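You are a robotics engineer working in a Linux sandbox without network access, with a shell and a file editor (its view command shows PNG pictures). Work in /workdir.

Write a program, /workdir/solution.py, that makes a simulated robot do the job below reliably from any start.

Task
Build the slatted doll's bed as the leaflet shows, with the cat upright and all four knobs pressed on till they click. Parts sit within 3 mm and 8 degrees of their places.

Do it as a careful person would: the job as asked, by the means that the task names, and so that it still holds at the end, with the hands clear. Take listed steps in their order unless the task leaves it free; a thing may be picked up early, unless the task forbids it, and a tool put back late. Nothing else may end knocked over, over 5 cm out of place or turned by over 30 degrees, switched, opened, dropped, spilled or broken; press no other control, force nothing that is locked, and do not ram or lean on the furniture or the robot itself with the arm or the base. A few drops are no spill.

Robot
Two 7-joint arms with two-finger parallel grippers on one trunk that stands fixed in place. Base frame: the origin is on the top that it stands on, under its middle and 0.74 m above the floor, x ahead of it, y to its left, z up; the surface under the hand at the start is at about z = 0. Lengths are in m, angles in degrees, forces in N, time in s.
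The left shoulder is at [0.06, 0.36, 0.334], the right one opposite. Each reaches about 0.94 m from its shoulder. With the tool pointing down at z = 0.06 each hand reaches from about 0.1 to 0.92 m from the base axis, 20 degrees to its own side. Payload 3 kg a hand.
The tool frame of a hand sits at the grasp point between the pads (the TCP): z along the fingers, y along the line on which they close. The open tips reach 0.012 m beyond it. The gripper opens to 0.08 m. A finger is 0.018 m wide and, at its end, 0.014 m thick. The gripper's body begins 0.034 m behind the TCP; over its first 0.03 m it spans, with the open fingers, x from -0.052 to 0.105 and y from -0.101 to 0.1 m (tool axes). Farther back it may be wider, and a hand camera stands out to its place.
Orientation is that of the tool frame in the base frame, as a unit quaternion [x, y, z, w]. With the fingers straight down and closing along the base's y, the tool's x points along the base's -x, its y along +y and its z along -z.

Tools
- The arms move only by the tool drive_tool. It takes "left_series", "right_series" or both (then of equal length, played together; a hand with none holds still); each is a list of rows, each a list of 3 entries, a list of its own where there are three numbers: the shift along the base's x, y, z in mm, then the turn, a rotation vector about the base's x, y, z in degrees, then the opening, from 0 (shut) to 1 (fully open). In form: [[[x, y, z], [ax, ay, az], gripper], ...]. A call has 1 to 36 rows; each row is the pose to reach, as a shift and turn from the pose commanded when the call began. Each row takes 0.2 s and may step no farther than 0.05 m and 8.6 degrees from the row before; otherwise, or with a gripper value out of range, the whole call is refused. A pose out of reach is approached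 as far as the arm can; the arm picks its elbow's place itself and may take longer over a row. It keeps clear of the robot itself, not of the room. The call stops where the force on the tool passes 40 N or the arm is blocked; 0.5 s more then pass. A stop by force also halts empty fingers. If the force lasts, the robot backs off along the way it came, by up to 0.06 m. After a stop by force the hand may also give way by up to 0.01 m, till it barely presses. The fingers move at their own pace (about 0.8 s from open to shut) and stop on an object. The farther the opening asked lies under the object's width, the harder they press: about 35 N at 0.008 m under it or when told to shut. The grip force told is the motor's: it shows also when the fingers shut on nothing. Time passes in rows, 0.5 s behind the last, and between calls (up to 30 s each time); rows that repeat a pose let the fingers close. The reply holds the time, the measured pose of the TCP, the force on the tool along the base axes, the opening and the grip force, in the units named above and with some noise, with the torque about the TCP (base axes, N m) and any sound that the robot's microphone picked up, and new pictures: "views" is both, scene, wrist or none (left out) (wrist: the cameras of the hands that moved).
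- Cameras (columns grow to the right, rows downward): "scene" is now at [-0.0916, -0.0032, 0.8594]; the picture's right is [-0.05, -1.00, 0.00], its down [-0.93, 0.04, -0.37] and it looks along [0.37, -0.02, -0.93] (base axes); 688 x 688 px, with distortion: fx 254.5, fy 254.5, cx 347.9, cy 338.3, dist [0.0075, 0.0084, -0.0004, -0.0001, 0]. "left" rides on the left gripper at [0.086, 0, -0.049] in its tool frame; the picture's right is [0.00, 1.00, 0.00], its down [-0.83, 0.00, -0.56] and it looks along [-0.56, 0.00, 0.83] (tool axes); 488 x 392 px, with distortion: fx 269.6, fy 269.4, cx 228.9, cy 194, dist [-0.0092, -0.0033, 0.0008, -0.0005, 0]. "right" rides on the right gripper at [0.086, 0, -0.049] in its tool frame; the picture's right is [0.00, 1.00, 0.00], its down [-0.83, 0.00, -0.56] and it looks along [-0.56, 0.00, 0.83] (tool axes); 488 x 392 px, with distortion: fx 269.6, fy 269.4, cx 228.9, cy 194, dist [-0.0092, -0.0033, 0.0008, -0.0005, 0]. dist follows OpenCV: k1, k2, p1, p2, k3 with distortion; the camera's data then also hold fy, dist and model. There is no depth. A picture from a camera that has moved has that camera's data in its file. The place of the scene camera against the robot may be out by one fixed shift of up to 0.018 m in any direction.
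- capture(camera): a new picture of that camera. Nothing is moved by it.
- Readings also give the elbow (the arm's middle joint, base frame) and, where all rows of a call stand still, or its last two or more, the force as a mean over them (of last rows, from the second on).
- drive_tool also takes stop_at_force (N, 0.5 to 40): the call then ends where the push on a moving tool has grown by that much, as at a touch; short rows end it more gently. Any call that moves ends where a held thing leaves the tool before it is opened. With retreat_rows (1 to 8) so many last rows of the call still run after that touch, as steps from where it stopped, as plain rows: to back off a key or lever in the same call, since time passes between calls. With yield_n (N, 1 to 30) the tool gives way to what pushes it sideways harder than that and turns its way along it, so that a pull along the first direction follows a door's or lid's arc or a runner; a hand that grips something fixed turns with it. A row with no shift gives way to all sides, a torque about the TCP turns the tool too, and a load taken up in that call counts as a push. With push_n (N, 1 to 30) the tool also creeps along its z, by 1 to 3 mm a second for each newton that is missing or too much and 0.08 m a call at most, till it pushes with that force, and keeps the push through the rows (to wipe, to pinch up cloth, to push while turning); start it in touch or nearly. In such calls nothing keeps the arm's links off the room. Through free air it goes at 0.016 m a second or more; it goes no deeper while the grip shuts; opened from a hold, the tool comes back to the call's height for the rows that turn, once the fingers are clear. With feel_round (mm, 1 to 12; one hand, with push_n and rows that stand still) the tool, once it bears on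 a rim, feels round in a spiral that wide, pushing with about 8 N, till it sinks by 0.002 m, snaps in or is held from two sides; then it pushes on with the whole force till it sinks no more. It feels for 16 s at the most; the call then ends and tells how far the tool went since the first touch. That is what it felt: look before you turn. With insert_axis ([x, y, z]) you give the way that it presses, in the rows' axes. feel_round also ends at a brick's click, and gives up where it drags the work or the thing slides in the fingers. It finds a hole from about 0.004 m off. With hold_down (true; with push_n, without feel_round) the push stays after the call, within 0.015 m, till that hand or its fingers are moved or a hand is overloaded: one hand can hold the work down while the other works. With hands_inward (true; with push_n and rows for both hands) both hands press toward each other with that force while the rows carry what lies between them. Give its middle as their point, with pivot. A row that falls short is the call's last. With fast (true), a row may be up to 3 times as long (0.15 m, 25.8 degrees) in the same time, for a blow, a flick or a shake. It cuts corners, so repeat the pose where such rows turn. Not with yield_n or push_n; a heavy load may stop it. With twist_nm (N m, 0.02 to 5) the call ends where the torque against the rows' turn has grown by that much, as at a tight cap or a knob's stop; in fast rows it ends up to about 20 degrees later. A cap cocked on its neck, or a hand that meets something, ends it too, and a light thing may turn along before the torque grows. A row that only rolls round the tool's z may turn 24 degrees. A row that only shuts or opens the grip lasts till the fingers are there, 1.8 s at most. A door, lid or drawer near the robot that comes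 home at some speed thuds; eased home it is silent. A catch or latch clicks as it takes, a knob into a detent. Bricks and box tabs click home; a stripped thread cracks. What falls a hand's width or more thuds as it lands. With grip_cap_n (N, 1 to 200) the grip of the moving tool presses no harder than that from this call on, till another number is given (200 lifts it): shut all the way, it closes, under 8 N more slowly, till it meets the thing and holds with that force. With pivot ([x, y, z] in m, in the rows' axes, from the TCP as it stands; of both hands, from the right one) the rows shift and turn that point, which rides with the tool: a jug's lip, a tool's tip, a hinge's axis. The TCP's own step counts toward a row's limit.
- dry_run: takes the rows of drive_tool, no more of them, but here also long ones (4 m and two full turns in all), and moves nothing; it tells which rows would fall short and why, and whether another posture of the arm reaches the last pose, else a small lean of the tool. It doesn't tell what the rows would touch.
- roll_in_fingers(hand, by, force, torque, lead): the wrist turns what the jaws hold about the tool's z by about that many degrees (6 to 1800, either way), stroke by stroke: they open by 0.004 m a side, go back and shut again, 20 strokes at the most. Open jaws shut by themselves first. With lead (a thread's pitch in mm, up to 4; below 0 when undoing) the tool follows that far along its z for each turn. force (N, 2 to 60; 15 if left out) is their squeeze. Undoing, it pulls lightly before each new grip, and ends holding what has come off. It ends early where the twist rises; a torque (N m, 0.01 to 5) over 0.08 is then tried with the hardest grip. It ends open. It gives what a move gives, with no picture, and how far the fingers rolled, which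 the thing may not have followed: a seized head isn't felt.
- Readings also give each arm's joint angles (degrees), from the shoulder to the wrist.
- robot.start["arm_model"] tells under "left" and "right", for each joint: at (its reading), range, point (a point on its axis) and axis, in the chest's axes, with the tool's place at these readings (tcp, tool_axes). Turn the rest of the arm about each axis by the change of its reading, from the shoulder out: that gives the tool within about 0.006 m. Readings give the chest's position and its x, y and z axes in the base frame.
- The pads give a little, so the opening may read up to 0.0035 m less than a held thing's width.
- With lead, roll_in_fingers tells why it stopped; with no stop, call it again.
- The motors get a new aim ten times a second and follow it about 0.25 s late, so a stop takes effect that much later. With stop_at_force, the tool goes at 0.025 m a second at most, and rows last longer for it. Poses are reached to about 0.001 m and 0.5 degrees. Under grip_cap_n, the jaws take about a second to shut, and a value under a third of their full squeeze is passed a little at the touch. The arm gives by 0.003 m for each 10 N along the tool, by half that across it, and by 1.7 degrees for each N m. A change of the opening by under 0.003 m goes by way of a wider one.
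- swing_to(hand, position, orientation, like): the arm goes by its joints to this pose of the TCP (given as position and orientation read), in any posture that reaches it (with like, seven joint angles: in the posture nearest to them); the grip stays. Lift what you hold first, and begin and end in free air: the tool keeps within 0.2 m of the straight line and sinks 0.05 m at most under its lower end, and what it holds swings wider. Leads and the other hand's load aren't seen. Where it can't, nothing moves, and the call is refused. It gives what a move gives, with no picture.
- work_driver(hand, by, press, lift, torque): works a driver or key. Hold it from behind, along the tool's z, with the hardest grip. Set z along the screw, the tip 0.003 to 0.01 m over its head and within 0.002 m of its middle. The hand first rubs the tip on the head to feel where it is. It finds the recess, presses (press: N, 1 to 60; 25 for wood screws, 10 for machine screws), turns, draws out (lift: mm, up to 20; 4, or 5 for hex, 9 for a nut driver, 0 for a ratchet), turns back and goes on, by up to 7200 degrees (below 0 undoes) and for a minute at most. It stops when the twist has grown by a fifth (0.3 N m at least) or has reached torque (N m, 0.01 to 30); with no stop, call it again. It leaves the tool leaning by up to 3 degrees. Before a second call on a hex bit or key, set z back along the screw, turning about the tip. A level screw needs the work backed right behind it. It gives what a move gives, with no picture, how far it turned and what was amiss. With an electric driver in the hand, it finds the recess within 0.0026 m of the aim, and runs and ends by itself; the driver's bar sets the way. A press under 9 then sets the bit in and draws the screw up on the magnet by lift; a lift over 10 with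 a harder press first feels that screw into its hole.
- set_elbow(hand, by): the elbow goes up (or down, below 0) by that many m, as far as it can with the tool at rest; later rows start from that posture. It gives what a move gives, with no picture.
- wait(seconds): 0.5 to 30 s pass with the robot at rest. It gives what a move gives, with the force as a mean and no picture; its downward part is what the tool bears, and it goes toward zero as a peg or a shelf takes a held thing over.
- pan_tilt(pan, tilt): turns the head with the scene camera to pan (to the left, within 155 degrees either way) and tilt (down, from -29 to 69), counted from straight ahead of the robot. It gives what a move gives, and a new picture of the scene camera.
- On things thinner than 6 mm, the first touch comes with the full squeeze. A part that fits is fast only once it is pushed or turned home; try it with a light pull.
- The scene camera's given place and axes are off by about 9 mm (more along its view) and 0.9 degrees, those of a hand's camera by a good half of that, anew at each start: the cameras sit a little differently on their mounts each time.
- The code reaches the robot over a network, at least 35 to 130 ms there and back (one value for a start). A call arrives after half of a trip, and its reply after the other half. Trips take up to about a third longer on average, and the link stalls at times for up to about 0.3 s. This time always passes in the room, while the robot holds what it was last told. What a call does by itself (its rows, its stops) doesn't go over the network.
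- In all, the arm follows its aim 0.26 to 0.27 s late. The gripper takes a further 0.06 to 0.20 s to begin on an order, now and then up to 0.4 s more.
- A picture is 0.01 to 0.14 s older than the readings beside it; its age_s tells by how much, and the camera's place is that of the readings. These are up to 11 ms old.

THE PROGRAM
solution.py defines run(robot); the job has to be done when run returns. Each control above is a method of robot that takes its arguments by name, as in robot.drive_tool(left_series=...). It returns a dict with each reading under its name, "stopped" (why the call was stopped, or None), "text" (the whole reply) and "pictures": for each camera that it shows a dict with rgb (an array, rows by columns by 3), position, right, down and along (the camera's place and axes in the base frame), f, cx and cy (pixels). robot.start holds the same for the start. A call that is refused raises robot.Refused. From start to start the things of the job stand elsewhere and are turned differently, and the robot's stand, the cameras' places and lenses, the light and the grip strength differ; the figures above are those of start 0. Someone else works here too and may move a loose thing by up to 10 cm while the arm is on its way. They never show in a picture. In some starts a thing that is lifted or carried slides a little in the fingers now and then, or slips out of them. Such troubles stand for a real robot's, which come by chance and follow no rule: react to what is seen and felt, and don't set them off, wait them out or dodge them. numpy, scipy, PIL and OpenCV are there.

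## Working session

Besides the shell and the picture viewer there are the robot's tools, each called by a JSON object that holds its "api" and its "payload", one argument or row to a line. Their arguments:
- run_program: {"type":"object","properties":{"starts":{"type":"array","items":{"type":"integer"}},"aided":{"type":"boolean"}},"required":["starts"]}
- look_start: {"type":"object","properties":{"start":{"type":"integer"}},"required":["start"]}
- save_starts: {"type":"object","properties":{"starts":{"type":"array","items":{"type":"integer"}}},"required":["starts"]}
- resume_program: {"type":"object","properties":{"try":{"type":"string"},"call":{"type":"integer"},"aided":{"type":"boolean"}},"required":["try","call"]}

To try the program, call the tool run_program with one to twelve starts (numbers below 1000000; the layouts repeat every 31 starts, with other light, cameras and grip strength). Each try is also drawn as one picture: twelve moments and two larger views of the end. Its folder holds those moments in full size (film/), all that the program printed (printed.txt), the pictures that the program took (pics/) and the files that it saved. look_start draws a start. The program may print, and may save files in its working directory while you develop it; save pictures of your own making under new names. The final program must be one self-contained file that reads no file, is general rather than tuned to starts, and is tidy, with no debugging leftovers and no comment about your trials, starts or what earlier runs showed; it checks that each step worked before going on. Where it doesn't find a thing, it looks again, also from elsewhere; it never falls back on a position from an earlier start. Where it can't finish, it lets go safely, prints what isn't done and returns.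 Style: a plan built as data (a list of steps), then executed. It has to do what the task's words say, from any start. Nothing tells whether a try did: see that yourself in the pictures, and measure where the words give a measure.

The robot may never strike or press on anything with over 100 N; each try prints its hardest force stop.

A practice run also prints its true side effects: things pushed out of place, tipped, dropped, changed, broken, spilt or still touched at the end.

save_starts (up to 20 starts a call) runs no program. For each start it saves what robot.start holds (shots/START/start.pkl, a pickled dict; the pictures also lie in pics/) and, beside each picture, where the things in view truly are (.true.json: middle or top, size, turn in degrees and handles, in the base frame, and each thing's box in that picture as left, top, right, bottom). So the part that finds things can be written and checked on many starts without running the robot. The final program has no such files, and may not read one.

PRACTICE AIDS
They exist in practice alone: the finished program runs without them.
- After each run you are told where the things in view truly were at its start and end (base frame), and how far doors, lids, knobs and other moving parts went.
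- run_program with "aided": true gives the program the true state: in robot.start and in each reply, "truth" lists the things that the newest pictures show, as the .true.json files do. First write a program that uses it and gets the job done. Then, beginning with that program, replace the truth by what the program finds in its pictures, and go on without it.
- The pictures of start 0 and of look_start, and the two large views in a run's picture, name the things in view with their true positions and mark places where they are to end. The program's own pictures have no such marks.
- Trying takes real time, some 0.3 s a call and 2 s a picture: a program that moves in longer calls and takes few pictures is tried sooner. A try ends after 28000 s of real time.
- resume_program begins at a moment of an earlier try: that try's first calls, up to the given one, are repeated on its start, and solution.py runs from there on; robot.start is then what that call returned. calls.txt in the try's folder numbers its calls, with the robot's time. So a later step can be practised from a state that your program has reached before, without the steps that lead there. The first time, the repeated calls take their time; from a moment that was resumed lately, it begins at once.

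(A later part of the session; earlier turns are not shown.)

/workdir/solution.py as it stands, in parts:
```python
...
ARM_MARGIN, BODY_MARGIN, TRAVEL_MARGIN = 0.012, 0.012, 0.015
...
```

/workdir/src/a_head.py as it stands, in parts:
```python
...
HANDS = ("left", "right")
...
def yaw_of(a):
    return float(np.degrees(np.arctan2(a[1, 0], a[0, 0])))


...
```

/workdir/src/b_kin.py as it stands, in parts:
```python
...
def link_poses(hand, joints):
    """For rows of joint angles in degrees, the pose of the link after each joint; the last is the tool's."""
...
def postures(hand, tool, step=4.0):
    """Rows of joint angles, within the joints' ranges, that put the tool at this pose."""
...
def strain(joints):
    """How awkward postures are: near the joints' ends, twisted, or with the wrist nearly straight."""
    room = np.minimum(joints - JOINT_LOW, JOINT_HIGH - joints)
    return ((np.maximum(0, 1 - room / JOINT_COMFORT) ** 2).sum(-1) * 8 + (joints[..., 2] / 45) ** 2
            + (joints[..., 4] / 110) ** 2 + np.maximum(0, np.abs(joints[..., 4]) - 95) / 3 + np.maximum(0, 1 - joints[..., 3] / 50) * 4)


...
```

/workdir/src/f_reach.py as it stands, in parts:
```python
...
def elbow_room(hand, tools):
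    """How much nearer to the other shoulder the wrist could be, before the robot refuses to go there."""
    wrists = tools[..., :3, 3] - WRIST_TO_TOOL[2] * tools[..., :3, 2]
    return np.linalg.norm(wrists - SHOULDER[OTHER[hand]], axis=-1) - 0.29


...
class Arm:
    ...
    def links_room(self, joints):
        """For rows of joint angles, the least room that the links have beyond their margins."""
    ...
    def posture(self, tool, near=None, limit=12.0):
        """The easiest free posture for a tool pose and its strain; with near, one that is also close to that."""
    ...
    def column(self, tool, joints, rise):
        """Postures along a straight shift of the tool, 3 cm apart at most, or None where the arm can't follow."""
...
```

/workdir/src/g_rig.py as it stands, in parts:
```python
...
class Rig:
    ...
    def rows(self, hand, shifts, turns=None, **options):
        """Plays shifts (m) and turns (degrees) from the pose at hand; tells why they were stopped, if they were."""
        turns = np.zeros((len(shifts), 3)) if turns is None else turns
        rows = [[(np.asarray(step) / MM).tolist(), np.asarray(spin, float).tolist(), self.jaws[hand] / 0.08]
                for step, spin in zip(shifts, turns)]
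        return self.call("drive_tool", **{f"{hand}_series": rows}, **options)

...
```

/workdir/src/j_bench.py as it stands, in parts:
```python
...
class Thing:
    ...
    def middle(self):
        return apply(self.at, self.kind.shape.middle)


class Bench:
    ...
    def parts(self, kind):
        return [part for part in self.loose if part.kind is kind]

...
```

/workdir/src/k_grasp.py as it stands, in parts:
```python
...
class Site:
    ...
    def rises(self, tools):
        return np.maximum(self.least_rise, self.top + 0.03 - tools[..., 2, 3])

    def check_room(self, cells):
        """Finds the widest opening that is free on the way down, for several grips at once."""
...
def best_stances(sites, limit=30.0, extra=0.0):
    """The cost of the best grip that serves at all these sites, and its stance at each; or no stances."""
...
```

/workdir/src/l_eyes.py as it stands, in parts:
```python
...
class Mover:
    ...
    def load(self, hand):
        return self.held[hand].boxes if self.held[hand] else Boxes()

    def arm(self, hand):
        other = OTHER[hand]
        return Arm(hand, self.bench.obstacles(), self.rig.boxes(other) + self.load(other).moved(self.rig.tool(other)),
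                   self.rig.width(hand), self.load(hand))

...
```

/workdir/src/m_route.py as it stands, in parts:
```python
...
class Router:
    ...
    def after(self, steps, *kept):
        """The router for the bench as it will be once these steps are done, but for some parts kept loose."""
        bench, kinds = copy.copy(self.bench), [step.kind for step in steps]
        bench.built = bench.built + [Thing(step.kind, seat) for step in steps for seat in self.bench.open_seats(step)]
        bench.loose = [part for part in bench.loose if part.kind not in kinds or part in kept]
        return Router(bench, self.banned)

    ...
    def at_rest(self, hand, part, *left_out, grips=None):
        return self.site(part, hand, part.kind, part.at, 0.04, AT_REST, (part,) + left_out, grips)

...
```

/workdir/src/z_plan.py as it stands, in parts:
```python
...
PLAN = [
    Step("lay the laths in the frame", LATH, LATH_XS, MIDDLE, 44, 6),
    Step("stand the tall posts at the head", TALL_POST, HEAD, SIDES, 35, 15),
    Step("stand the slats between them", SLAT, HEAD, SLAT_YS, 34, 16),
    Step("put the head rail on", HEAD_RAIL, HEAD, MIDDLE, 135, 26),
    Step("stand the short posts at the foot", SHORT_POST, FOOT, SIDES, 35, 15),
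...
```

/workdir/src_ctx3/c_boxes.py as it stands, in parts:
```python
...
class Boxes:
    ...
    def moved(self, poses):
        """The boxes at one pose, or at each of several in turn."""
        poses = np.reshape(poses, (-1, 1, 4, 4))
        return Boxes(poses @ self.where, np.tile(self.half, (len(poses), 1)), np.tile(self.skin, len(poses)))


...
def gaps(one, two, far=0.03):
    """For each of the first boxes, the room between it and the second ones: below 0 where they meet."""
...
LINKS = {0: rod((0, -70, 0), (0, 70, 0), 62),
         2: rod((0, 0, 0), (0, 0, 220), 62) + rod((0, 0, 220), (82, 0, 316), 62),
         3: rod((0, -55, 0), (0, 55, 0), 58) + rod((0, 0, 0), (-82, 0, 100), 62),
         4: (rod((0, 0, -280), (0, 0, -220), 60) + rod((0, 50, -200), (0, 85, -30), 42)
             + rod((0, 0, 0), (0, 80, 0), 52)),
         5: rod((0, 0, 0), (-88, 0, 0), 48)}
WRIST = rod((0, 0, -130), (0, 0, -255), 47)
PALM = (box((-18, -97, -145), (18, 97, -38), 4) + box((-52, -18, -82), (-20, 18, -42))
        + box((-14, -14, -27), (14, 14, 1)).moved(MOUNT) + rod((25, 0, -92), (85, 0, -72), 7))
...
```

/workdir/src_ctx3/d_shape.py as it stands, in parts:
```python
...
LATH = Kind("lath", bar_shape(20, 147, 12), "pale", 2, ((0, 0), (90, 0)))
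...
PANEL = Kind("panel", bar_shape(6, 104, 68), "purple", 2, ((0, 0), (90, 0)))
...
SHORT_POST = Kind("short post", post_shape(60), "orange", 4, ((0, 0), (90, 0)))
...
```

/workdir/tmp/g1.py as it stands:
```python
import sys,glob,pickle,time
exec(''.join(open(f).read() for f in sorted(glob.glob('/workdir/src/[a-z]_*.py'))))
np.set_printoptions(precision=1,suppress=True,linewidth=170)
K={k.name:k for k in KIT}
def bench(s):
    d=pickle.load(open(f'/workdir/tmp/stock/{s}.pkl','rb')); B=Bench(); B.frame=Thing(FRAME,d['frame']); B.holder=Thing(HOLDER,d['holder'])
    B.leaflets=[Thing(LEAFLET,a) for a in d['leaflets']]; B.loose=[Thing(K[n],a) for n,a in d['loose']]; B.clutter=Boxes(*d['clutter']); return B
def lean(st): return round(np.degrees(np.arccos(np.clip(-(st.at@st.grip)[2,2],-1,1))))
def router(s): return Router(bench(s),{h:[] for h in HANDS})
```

View /workdir/tmp/a.png

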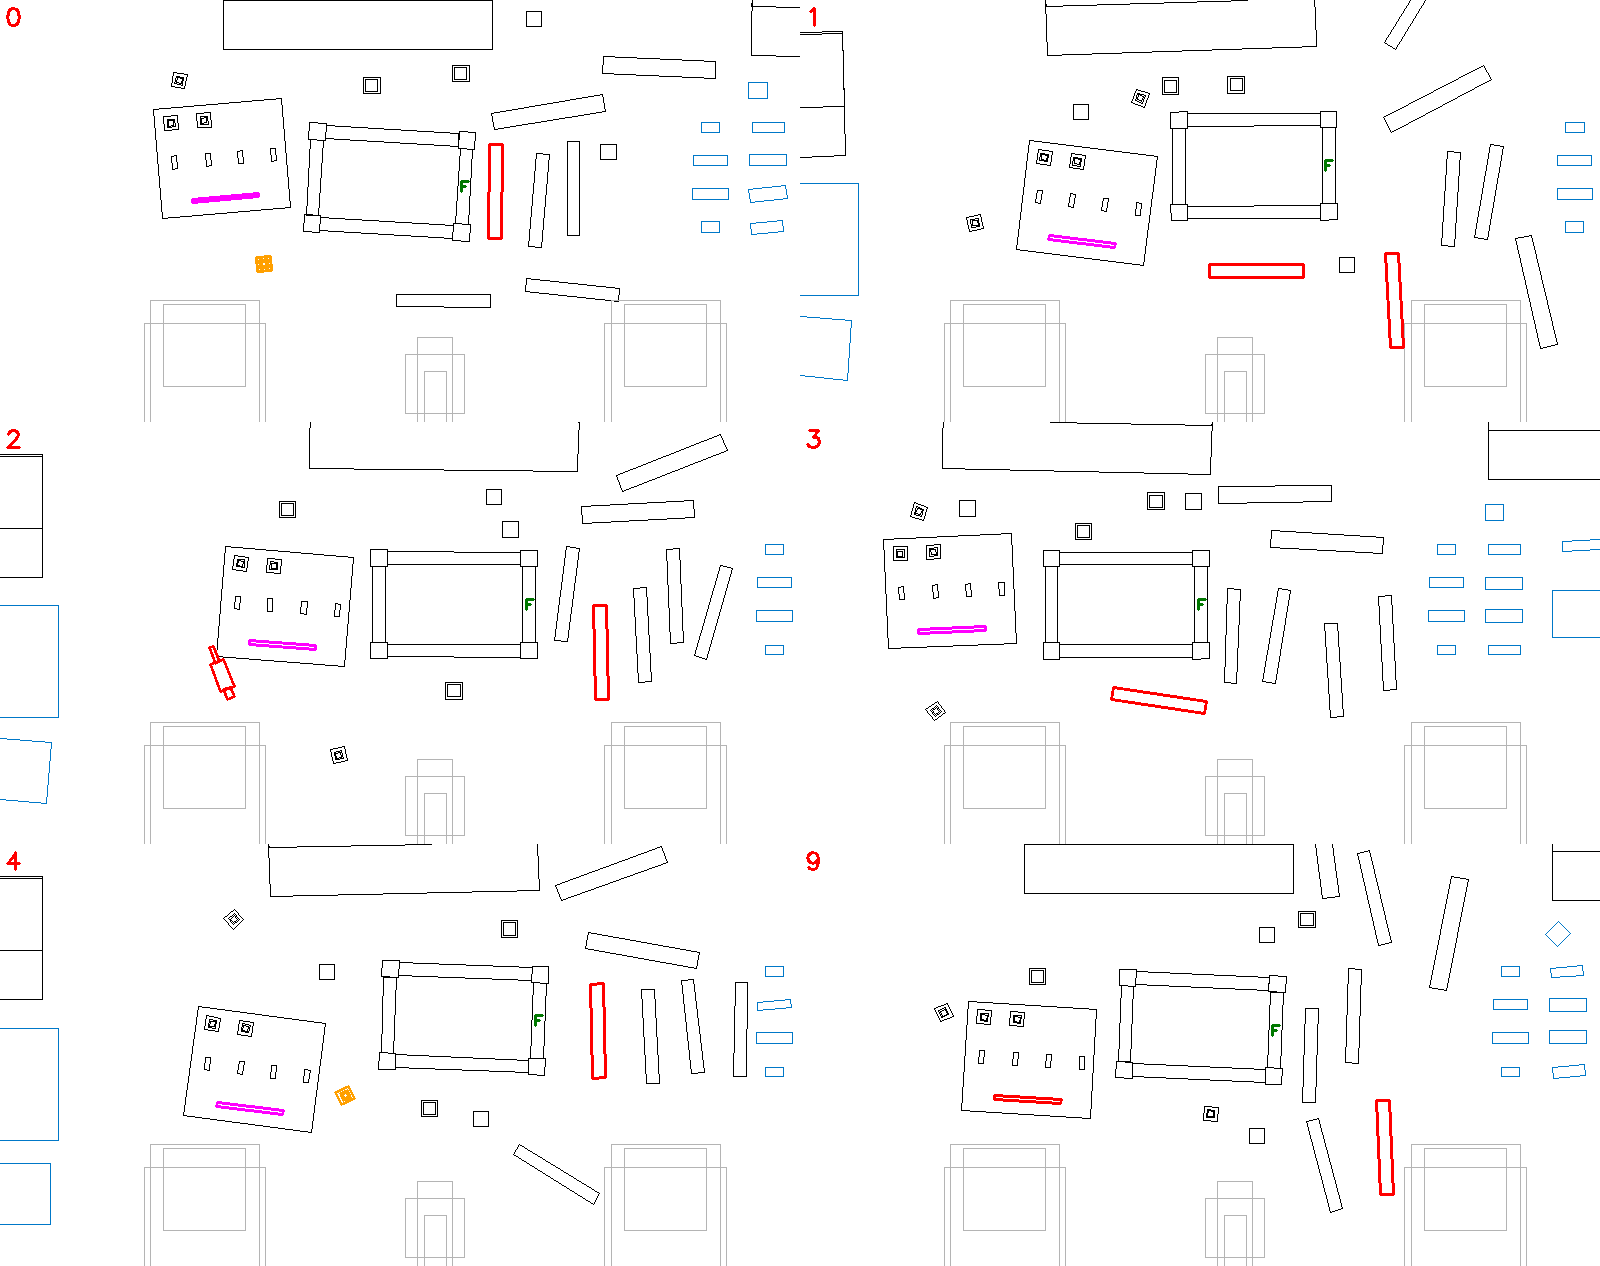

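View /workdir/tmp/b.png

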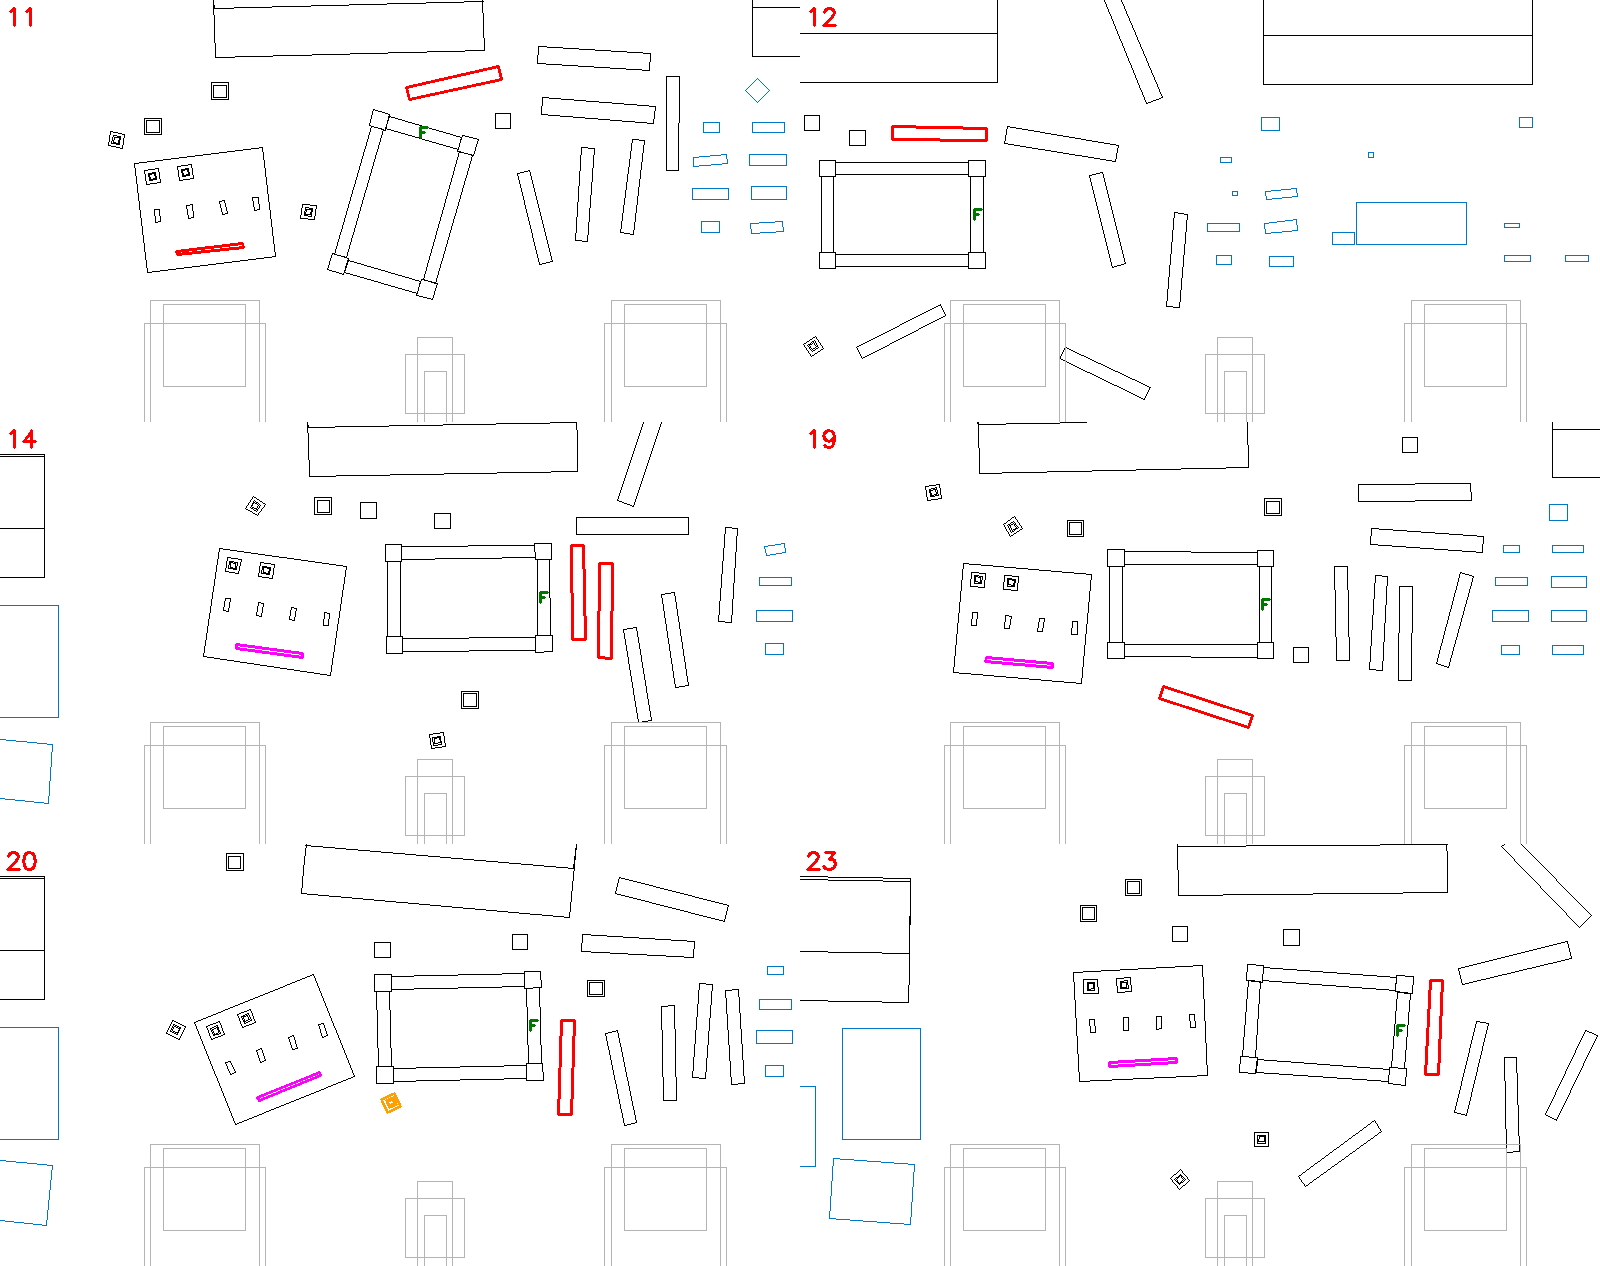

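```bash
cd /workdir/tmp && cat > g5.py <<'E'
from g1 import *
def dbg(s,kind,xy,upto=0):
    R=router(s); R=R.after(PLAN[:upto]) if upto else R
    p=min(R.bench.parts(kind),key=lambda p:np.linalg.norm(p.middle[:2]-xy))
    print(s,kind.name,p.middle.round(3),round(yaw_of(p.at)))
    for h in HANDS:
        S=R.at_rest(h,p); tot=S.grips.costs[:,None]+S.costs
        ok=np.nonzero(tot<60); n0=len(ok[0])
        if n0: S.check_room(ok)
        tot=S.grips.costs[:,None]+S.costs; n1=(tot<60).sum()
        c,st=best_stances([S],60)
        print('  ',h,'ik',n0,'room',n1,'min',round(tot.min(),1),'best',round(c,1),st and (lean(st[0]),(st[0].grip[:3,3]*1e3).round(),st[0].column[0].round()))
np.set_printoptions(precision=3)
for a in [(1,LATH,(.13,-.25)),(9,LATH,(.13,-.23)),(25,LATH,(.11,-.23)),(2,SHORT_POST,(.21,.33),4),(5,SHORT_POST,(.24,.29),4),(8,SHORT_POST,(.14,.48),4),(18,SHORT_POST,(.17,.48),4),(9,PANEL,(.2,.32),5),(11,PANEL,(.2,.32),5)]: dbg(*a)
E
python g5.py
```

```text
1 lath [ 0.13  -0.249  0.006] 93
   left ik 23 room 4 min 8.6 best inf None
   right ik 285 room 100 min 15.5 best inf None
9 lath [ 0.125 -0.234  0.006] 92
   left ik 31 room 6 min 7.8 best inf None
   right ik 411 room 104 min 14.3 best inf None
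25 lath [ 0.111 -0.228  0.006] 96
   left ik 31 room 4 min 8.7 best inf None
   right ik 432 room 88 min 15.2 best inf None
2 short post [0.209 0.334 0.011] 21
   left ik 788 room 13 min 32.2 best inf None
   right ik 12 room 0 min inf best inf None
5 short post [0.24  0.291 0.011] 0
   left ik 788 room 191 min 6.3 best 6.3 (30, array([ 0.,  7., 32.]), array([-95.,  80.,  64., 164., -84.,  85.,  65.]))
   right ik 293 room 36 min 1.9 best 1.9 (30, array([ 0.,  7., 32.]), array([65., 54.,  5., 83., 28., 58., 50.]))
8 short post [0.141 0.483 0.043] 58
   left ik 2379 room 61 min 18.6 best inf None
   right ik 0 room 0 min inf best inf None
18 short post [0.169 0.484 0.011] 178
   left ik 1038 room 366 min 6.8 best 6.8 (45, array([  0., -12.,  50.]), array([ 80.,  78., -58., 163.,  72.,  78., -73.]))
   right ik 0 room 0 min inf best inf None
9 panel [0.201 0.324 0.04 ] -3
   left ik 927 room 24 min 23.0 best inf None
   right ik 101 room 0 min inf best inf None
11 panel [0.211 0.352 0.04 ] 7
   left ik 975 room 70 min 17.1 best inf None
   right ik 105 room 0 min inf best inf None
```

```bash
cd /workdir/tmp && cat > g6.py <<'E'
from g1 import *
np.set_printoptions(precision=0)
def why(A,q):
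    poses=link_poses(A.hand,q); out={'elb':elbow_room(A.hand,poses[:,6])[0]}
    for k,l in LINKS.items():
        out['t%d'%k]=gaps(l.moved(poses[:,k]),A.things).min()-ARM_MARGIN
        out['b%d'%k]=gaps(l.moved(poses[:,k]),A.foreign if k<4 else A.body).min()-BODY_MARGIN
    for k in (0,2): out['o%d'%k]=gaps((PALM+WRIST).moved(poses[:,6]),LINKS[k].moved(poses[:,k])).min()-BODY_MARGIN
    return {k:round(v*1e3) for k,v in out.items() if v<=0.001}
def dbg(s,kind,xy,upto=0):
    R=router(s); R=R.after(PLAN[:upto]) if upto else R
    p=min(R.bench.parts(kind),key=lambda p:np.linalg.norm(p.middle[:2]-xy))
    print(s,kind.name,p.middle*1e3,round(yaw_of(p.at)))
    for h in HANDS:
        S=R.at_rest(h,p); tot=S.grips.costs[:,None]+S.costs
        ok=np.nonzero(tot<60)
        if len(ok[0]): S.check_room(ok)
        tot=S.grips.costs[:,None]+S.costs; seen=set()
        for i in np.argsort(tot.ravel())[:200]:
            c=np.unravel_index(i,tot.shape)
            if tot[c]>60 or S.family[c] in seen or len(seen)>3: continue
            seen.add(S.family[c]); T=S.tools[c]; rows=postures(h,T,3.0); st=strain(rows)
            if not len(rows): continue
            room=S.arm.links_room(rows); j=np.where(room>0,st,st+100).argmin()
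            q=S.arm.posture(T)[0]
            print('  ',h,round(tot[c],1),'at',T[:3,3]*1e3,'z',T[:3,2]*100,'strain',round(st[j],1),rows[j],why(S.arm,rows[j]),'col',q is not None and S.arm.column(T,q,(0,0,float(S.rises(T)))) is not None)
for a in [(1,LATH,(.13,-.25)),(25,LATH,(.11,-.23)),(2,SHORT_POST,(.21,.33),4),(8,SHORT_POST,(.14,.48),4),(9,PANEL,(.2,.32),5),(11,PANEL,(.2,.32),5)]: dbg(*a)
E
python g6.py
```

```text
1 lath [ 130. -249.    6.] 93
   left 8.6 at [ 188. -246.   17.] z [-50.  -3. -87.] strain 0.1 [ 69.  45.   3. 100.  36.  49.  47.] {} col False
   left 11.0 at [ 188. -246.   17.] z [-50.  -3. -87.] strain 0.1 [  69.   45.    3.  100.   36.   49. -133.] {} col False
   right 15.5 at [ 163. -247.   15.] z [-26.  -1. -97.] strain 11.1 [  40.   24.  -24.  169. -107.  -14.  -61.] {} col False
   right 16.7 at [ 163. -247.   15.] z [-26.  -1. -97.] strain 12.3 [ -3.  30.  54. 168. 108. -13. -61.] {} col False
   right 20.8 at [ 140. -248.   17.] z [-50.  -3. -87.] strain 18.3 [-18.  50.  54. 157. 127. -30. -94.] {} col False
   right 21.0 at [ 147. -248.   15.] z [-26.  -1. -97.] strain 14.4 [  24.   23.   -8.  168. -119.   -8.  -49.] {} col False
25 lath [ 111. -228.    6.] 96
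   left 8.7 at [ 168. -222.   17.] z [-50.  -5. -87.] strain 0.1 [ 68.  42.   6. 108.  38.  44.  47.] {} col False
   left 11.0 at [ 168. -222.   17.] z [-50.  -5. -87.] strain 0.1 [  68.   42.    6.  108.   38.   44. -133.] {} col False
   right 15.2 at [ 144. -224.   15.] z [-26.  -2. -97.] strain 10.8 [  39.   23.  -16.  168. -107.  -11.  -55.] {} col False
   right 16.6 at [ 144. -224.   15.] z [-26.  -2. -97.] strain 12.2 [  7.  28.  54. 168. 109. -11. -55.] {} col False
   right 20.2 at [ 129. -226.   17.] z [-50.  -5. -87.] strain 18.3 [-11.  51.  55. 156. 128. -29. -91.] {} col False
   right 20.4 at [ 136. -225.   15.] z [-26.  -2. -97.] strain 12.4 [  31.   23.   -7.  168. -113.   -8.  -49.] {} col False
2 short post [209. 334.  11.] 21
   left 32.2 at [186. 326.  18.] z [   0.   -0. -100.] strain 36.9 [ 38.  16.  -8. 170. 160.   6.  71.] {} col False
8 short post [141. 483.  43.] 58
   left 18.6 at [142. 484.  56.] z [-14. -22. -97.] strain 18.2 [ -13.   25.  -56.  164. -133.  -25.  -58.] {} col False
   left 33.8 at [141. 483.  56.] z [   0.    0. -100.] strain 33.8 [-61.   6.  17. 170. 157.  -5.  38.] {} col False
9 panel [201. 324.  40.] -3
   left 23.0 at [198. 275.  43.] z [  2.  26. -97.] strain 14.3 [ 36.  19.  29. 168. 117. -18.  35.] {} col False
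   left 23.0 at [198. 275.  60.] z [  2.  26. -97.] strain 16.7 [  27.   16.   36.  167.  127.  -21. -157.] {} col False
   left 24.3 at [199. 291.  66.] z [  3.  50. -87.] strain 22.7 [  48.   25.   16.  159.  138.  -32. -166.] {} col False
   left 24.3 at [199. 291.  66.] z [  3.  50. -87.] strain 22.7 [ 48.  25.  16. 159. 138. -32.  14.] {} col False
11 panel [211. 352.  40.] 7
   left 17.1 at [215. 318.  71.] z [ -8.  70. -71.] strain 10.5 [ -63.   63.   80.  169.  -79.  104. -160.] {} col False
   left 17.1 at [215. 318.  71.] z [ -8.  70. -71.] strain 10.5 [-63.  63.  80. 169. -79. 104.  20.] {} col False
   left 17.3 at [215. 318.  65.] z [ -8.  70. -71.] strain 10.1 [ -61.   60.   78.  169.  -79.  101. -160.] {} col False
   left 17.3 at [215. 318.  65.] z [ -8.  70. -71.] strain 10.1 [-61.  60.  78. 169. -79. 101.  20.] {} col False
```

```bash
cd /workdir/tmp && python - <<'E'
import pickle,glob,numpy as np
d=pickle.load(open('/workdir/shots/0/start.pkl','rb'))
for j in d['arm_model']['left']['joints'] if 'joints' in d['arm_model']['left'] else d['arm_model']['left']: print(j)
E
cat m1.py; cat x1.py
```

```text
at
range
point
axis
slides
tcp
tool_axes
from vis import *
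# all refusals with start / end postures
np.set_printoptions(precision=3,suppress=True,linewidth=200)
for d in sys.argv[1:]:
    run,s=map(int,d.split(':')); L=load(run,s); last=None
    for i,(n,kw,r) in enumerate(L):
        if 'refused' in r and n=='swing_to':
            h=kw['hand']; T=pose(kw['position'],Rotation.from_quat(kw['orientation']).as_matrix()); q0=np.array(last[h+'_joint angles']); q1=np.array(kw['like'])
            P=link_poses(h,np.linspace(q0,q1,15)); w=P[:,6,:3,3]-.207*P[:,6,:3,2]
            print(d,i,h[0],r['refused'][:28],'from',q0.round().astype(int),'to',q1.round().astype(int),T[:3,3],'dsh %.2f'%np.linalg.norm(w-SHOULDER[OTHER[h]],axis=1).min())
        if 'left_position' in r: last=r


class Lab(Builder):
    trials = 0
    def insert(self, hand, step, turned):
        rig, held = self.rig, self.held[hand]
        rnd = np.random.default_rng(int(rig.reading['t']))
        for k in range(self.trials):
            how = 'BCD'[k % 3]
            self.sight(hand)
            seat = self.bench.frame.at @ turned
            a = rnd.uniform(0, 6.3); e = np.array([np.cos(a), np.sin(a), 0]) * 1.2 * MM
            rig.place_tool(hand, shift(*e) @ shift(z=step.depth + 0.002) @ seat @ turn('z', rnd.normal() * 0.2) @ inverse(held.at))
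            def off():
                return (rig.tool(hand) @ held.at - seat)[:3, 3]
            t0 = rig.reading['t']
            note('\n  ', how, 'from', (off() / MM).round(1), end='')
            if how == 'B':
                for _ in range(2):
                    st = rig.rows(hand, np.zeros((3, 3)), push_n=4, feel_round=3, insert_axis=[0, 0, -1])
                    note(' >', (off() / MM).round(1), rig.reading[f'{hand}_ft_force'], repr(st)[:150], end='')
                    if off()[2] < 0.001: break
            else:
                push = 2 if how == 'C' else 4
                st = rig.slide(hand, (0, 0, -off()[2] - 0.002), 0.001, stop_at_force=3)
                note(' land', (off() / MM).round(1), end='')
                for r in (0.8, 1.5, 2.2):
                    if off()[2] < 0.001: break
                    an = np.linspace(0, 2 * np.pi, 11)
                    rows = [(0, 0, 0)] * 2 + [(r * MM * np.cos(x), r * MM * np.sin(x), 0) for x in an] + [(0, 0, 0)] * 2
                    st = rig.rows(hand, rows, push_n=push)
                    note(' >', (off() / MM).round(1), rig.reading[f'{hand}_ft_force'], repr(st)[:60], end='')
                    if 0.001 < off()[2] < step.depth - 0.004:
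                        rig.slide(hand, (0, 0, -off()[2] - 0.002), 0.001, stop_at_force=5)
                        note(' down', (off() / MM).round(1), end='')
            note(' dt %.1f' % (rig.reading['t'] - t0), end='')
            rig.slide(hand, (0, 0, step.depth + HOVER - off()[2]), 0.004)
        note('\n   A', end='')
        return super().insert(hand, step, turned)


def run(robot):
    import pickle, os
    np.set_printoptions(suppress=True, linewidth=200)
    s = int(os.getcwd().split('start')[-1])
    b = Lab(robot)
    b.survey()
    B = b.bench
    pickle.dump(dict(frame=B.frame.at, holder=B.holder.at, leaflets=[l.at for l in B.leaflets], loose=[(p.kind.name, p.at) for p in B.loose], clutter=(B.clutter.where, B.clutter.half)), open('stock.pkl', 'wb'))
    print({k.name: b.bench.lacking(k) for k in KIT if b.bench.lacking(k)})
    jobs = {0: [(0, 9)], 1: [(1, 3), (2, 6)], 2: [(4, 0), (4, 0), (5, 0), (6, 0), (8, 0), (8, 0)], 3: [(1, 0), (1, 0), (2, 0), (3, 0), (7, 0), (7, 0)]}[s % 4]
    for k, b.trials in jobs:
        for _ in range(2):
            try:
                b.build(PLAN[k]); break
            except Misplaced as e:
                note('\n', e); b.review(b.active, e.point)
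            except Trouble as e:
                print('TROUBLE', PLAN[k].name, repr(e)); return
```

```bash
cd /workdir/tmp && python - <<'E'
import pickle,glob,numpy as np
d=pickle.load(open('/workdir/shots/0/start.pkl','rb'))
print(d['arm_model']['left']['range']); print(d['arm_model']['right']['range'])
E
cat /workdir/runs/020_start*/log.txt | head -60; ls /workdir/runs
```

```text
[[-164.0, 164.0], [-99.0, 99.0], [-164.0, 164.0], [6.0, 174.0], [-164.0, 164.0], [-33.0, 179.0], [-209.0, 119.0]]
[[-164.0, 164.0], [-99.0, 99.0], [-164.0, 164.0], [6.0, 174.0], [-164.0, 164.0], [-33.0, 179.0], [-209.0, 119.0]]
calibrated 0.96 8 82.8

lath [40.  0.] l 83 c0.4 seen 0.75 [-0.6 -0.7] seen 0.65 [-0.2 -0.2] | held 0.83 [-1.5  0.3  1.3] [-0.  -1.5  0.2] frame 0.98 [ 0.1 -0.5] 0.02 > [1.3 0.  1.8] | check 0.86 [ 0.3  0.  -1.4]
lath [-40.   0.] l 125 c0.7 seen 0.72 [-0.1 -0.8] seen 0.65 [-0.2 -0.7] | held 0.85 [-0.2  0.1  0.1] [ 0.  -0.9  0.1] frame 0.88 [-0.1  0.2] 0.03 > [0.4 1.5 5.8] > [-0.3 -1.  -0.1] | check 0.94 [-0.3 -1.2 -4.3]
lath [0. 0.] r 160 c5.3  look: the right arm did not get there (None)
  look: the right arm did not get there (None)
 seen 0.68 [ 0.5 -1.3] seen 0.38 [0.3 2.9] | held 0.63 [-5.6  0.2  5.7] [0.  2.  0.1] frame 0.86 [-0.2 -0.3] 0.06 > [ 0.5 -0.1 -0.1] | check 0.59 [ 0.4 -0.4 -0.6]
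lath [80.  0.] l 222 c10.6 seen 0.76 [-0.3  0.1] seen 0.57 [-0.9  0.2] | held 0.97 [ 0.5 -0.1  0. ] [ 0.  -0.  -0.1] frame 0.97 [ 0.1 -0.2] 0.02 > [-0.4  0.8  5.8] > [ 0.8 -0.8  6. ] > [-0.4 -0.2  5.3] > [ 1.  -0.1 -0. ] | check 0.94 [ 1.3 -0.2 -0.2]
 no hand can both take a part and reach its seat

 no hand can both take a part and reach its seat

 no hand can both take a part and reach its seat

 no hand can both take a part and reach its seat
calibrated 0.98 8 83.7

lath [40.  0.] r 84 c0.8 seen 0.81 [0.9 0.4] seen 0.79 [1.2 0.4] | held 0.84 [ 0.8 -0.1  0.2] [ 0.  -0.2 -0.1] frame 0.87 [-0.2 -0.3] 0.06 > [-0.4  1.   5.5] > [-0.3 -0.2  5.1] > [1.1 0.1 6. ] > [0.8 0.1 6.1] > [0.3 1.  5.6] | held 0.74 [ 0.4 -0.   0.1] [ 0.  -0.2 -0. ] frame 0.87 [0.2 0.4] 0.01 > [-0.3 -0.7  5.1] > [ 0.1 -0.7  5.2] > [-0.1  0.6  5.1] > [0.2 0.6 5.5] > [0.2 0.  5.1] | held 0.86 [ 0.8 -0.   0.1] [ 0.  -0.1  0. ] frame 0.81 [-0.3 -0.6] 0.06 > [-0.2  0.3  4. ] > [-0.2  0.4  4.5] > [-0.6  0.5  3.7] > [-0.2 -0.   4.1] > [-0.  -0.2  4.9]
 the part would not go in
 | held 0.88 [ 0.8 -0.   0.1] [0.  0.1 0. ] frame 0.88 [-0.1  0.4] 0.04 > [-0.4 -1.   0.2] | check 0.96 [ 1.2 -0.8 -0.7]
lath [-40.   0.] r 193 c2.2 seen 0.69 [-0.9  0.6]
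 the right arm did not get there (it fell short)

lath [-40.   0.] r 214 c2.2  look: the right arm did not get there (it fell short)
  look: the right arm did not get there (it fell short)
 seen 0.64 [-0.5 -0.3] seen 0.76 [-1.7  0.4] | held 0.89 [-0.5 -0.   0.3] [-0.  -0.3  0. ] frame 0.87 [ 0.7 -0.7] 0.08 > [0.4 0.2 0.5] | check 0.91 [ 0.9  0.2 -0.4]
lath [0. 0.] r 247 c5.4  look: the right arm did not get there (None)
  look: the right arm did not get there (it fell short)
  look: the right arm did not get there (it fell short)
 seen 0.51 [ 0.7 -0.2] seen 0.79 [1.6 0.5] | held 0.52 [-0.9  0.1  3.6] [ 0.  10.7  0. ] frame 0.21 [-8.9  7.9] 3.47
 the frame is not where it was
  look: there is no free way for the right arm
  look: there is no free way for the right arm
  look: there is no free way for the right arm
  look: there is no free way for the right arm
  look: there is no free way for the right arm
  look: there is no free way for the right arm
  look: there is no free way for the right arm
  look: there is no free way for the right arm
  look: there is no free way for the right arm
  look: there is no free way for the right arm
  look: there is no free way for the right arm
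  look: there is no free way for the right arm
  look: there is no free way for the right arm
  look: there is no free way for the right arm
  look: there is no free way for the right arm
  look: there is no free way for the right arm
  look: there is no free way for the right arm
  look: there is no free way for the right arm
  look: there is no free way for the right arm
  look: there is no free way for the right arm
  look: there is no free way for the right arm
  look: there is no free way for the right arm
  look: there is no free way for the right arm
  look: there is no free way for the right arm
  look: there is no free way for the right arm
  look: there is no free way for the right arm
  look: there is no free way for the right arm
  look: there is no free way for the right arm
  look: there is no free way for the right arm
002_start1
004_start0
005_start0
006_start0
007_start0
008_start0
009_start0
009_start1
009_start2
009_start3
009_start4
009_start5
010_start0
011_start0
012_start0
013_start0
014_start0
014_start12
014_start16
015_start1
015_start10
015_start11
015_start13
015_start2
015_start3
015_start4
015_start5
015_start6
015_start7
015_start8
015_start9
016_start0
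016_start4
017_start4
018_start4
019_start0
019_start4
019_start5
019_start6
020_start0
020_start14
020_start17
020_start18
021_start19
021_start20
021_start22
021_start23
021_start24
021_start25
021_start26
021_start28
021_start29
```

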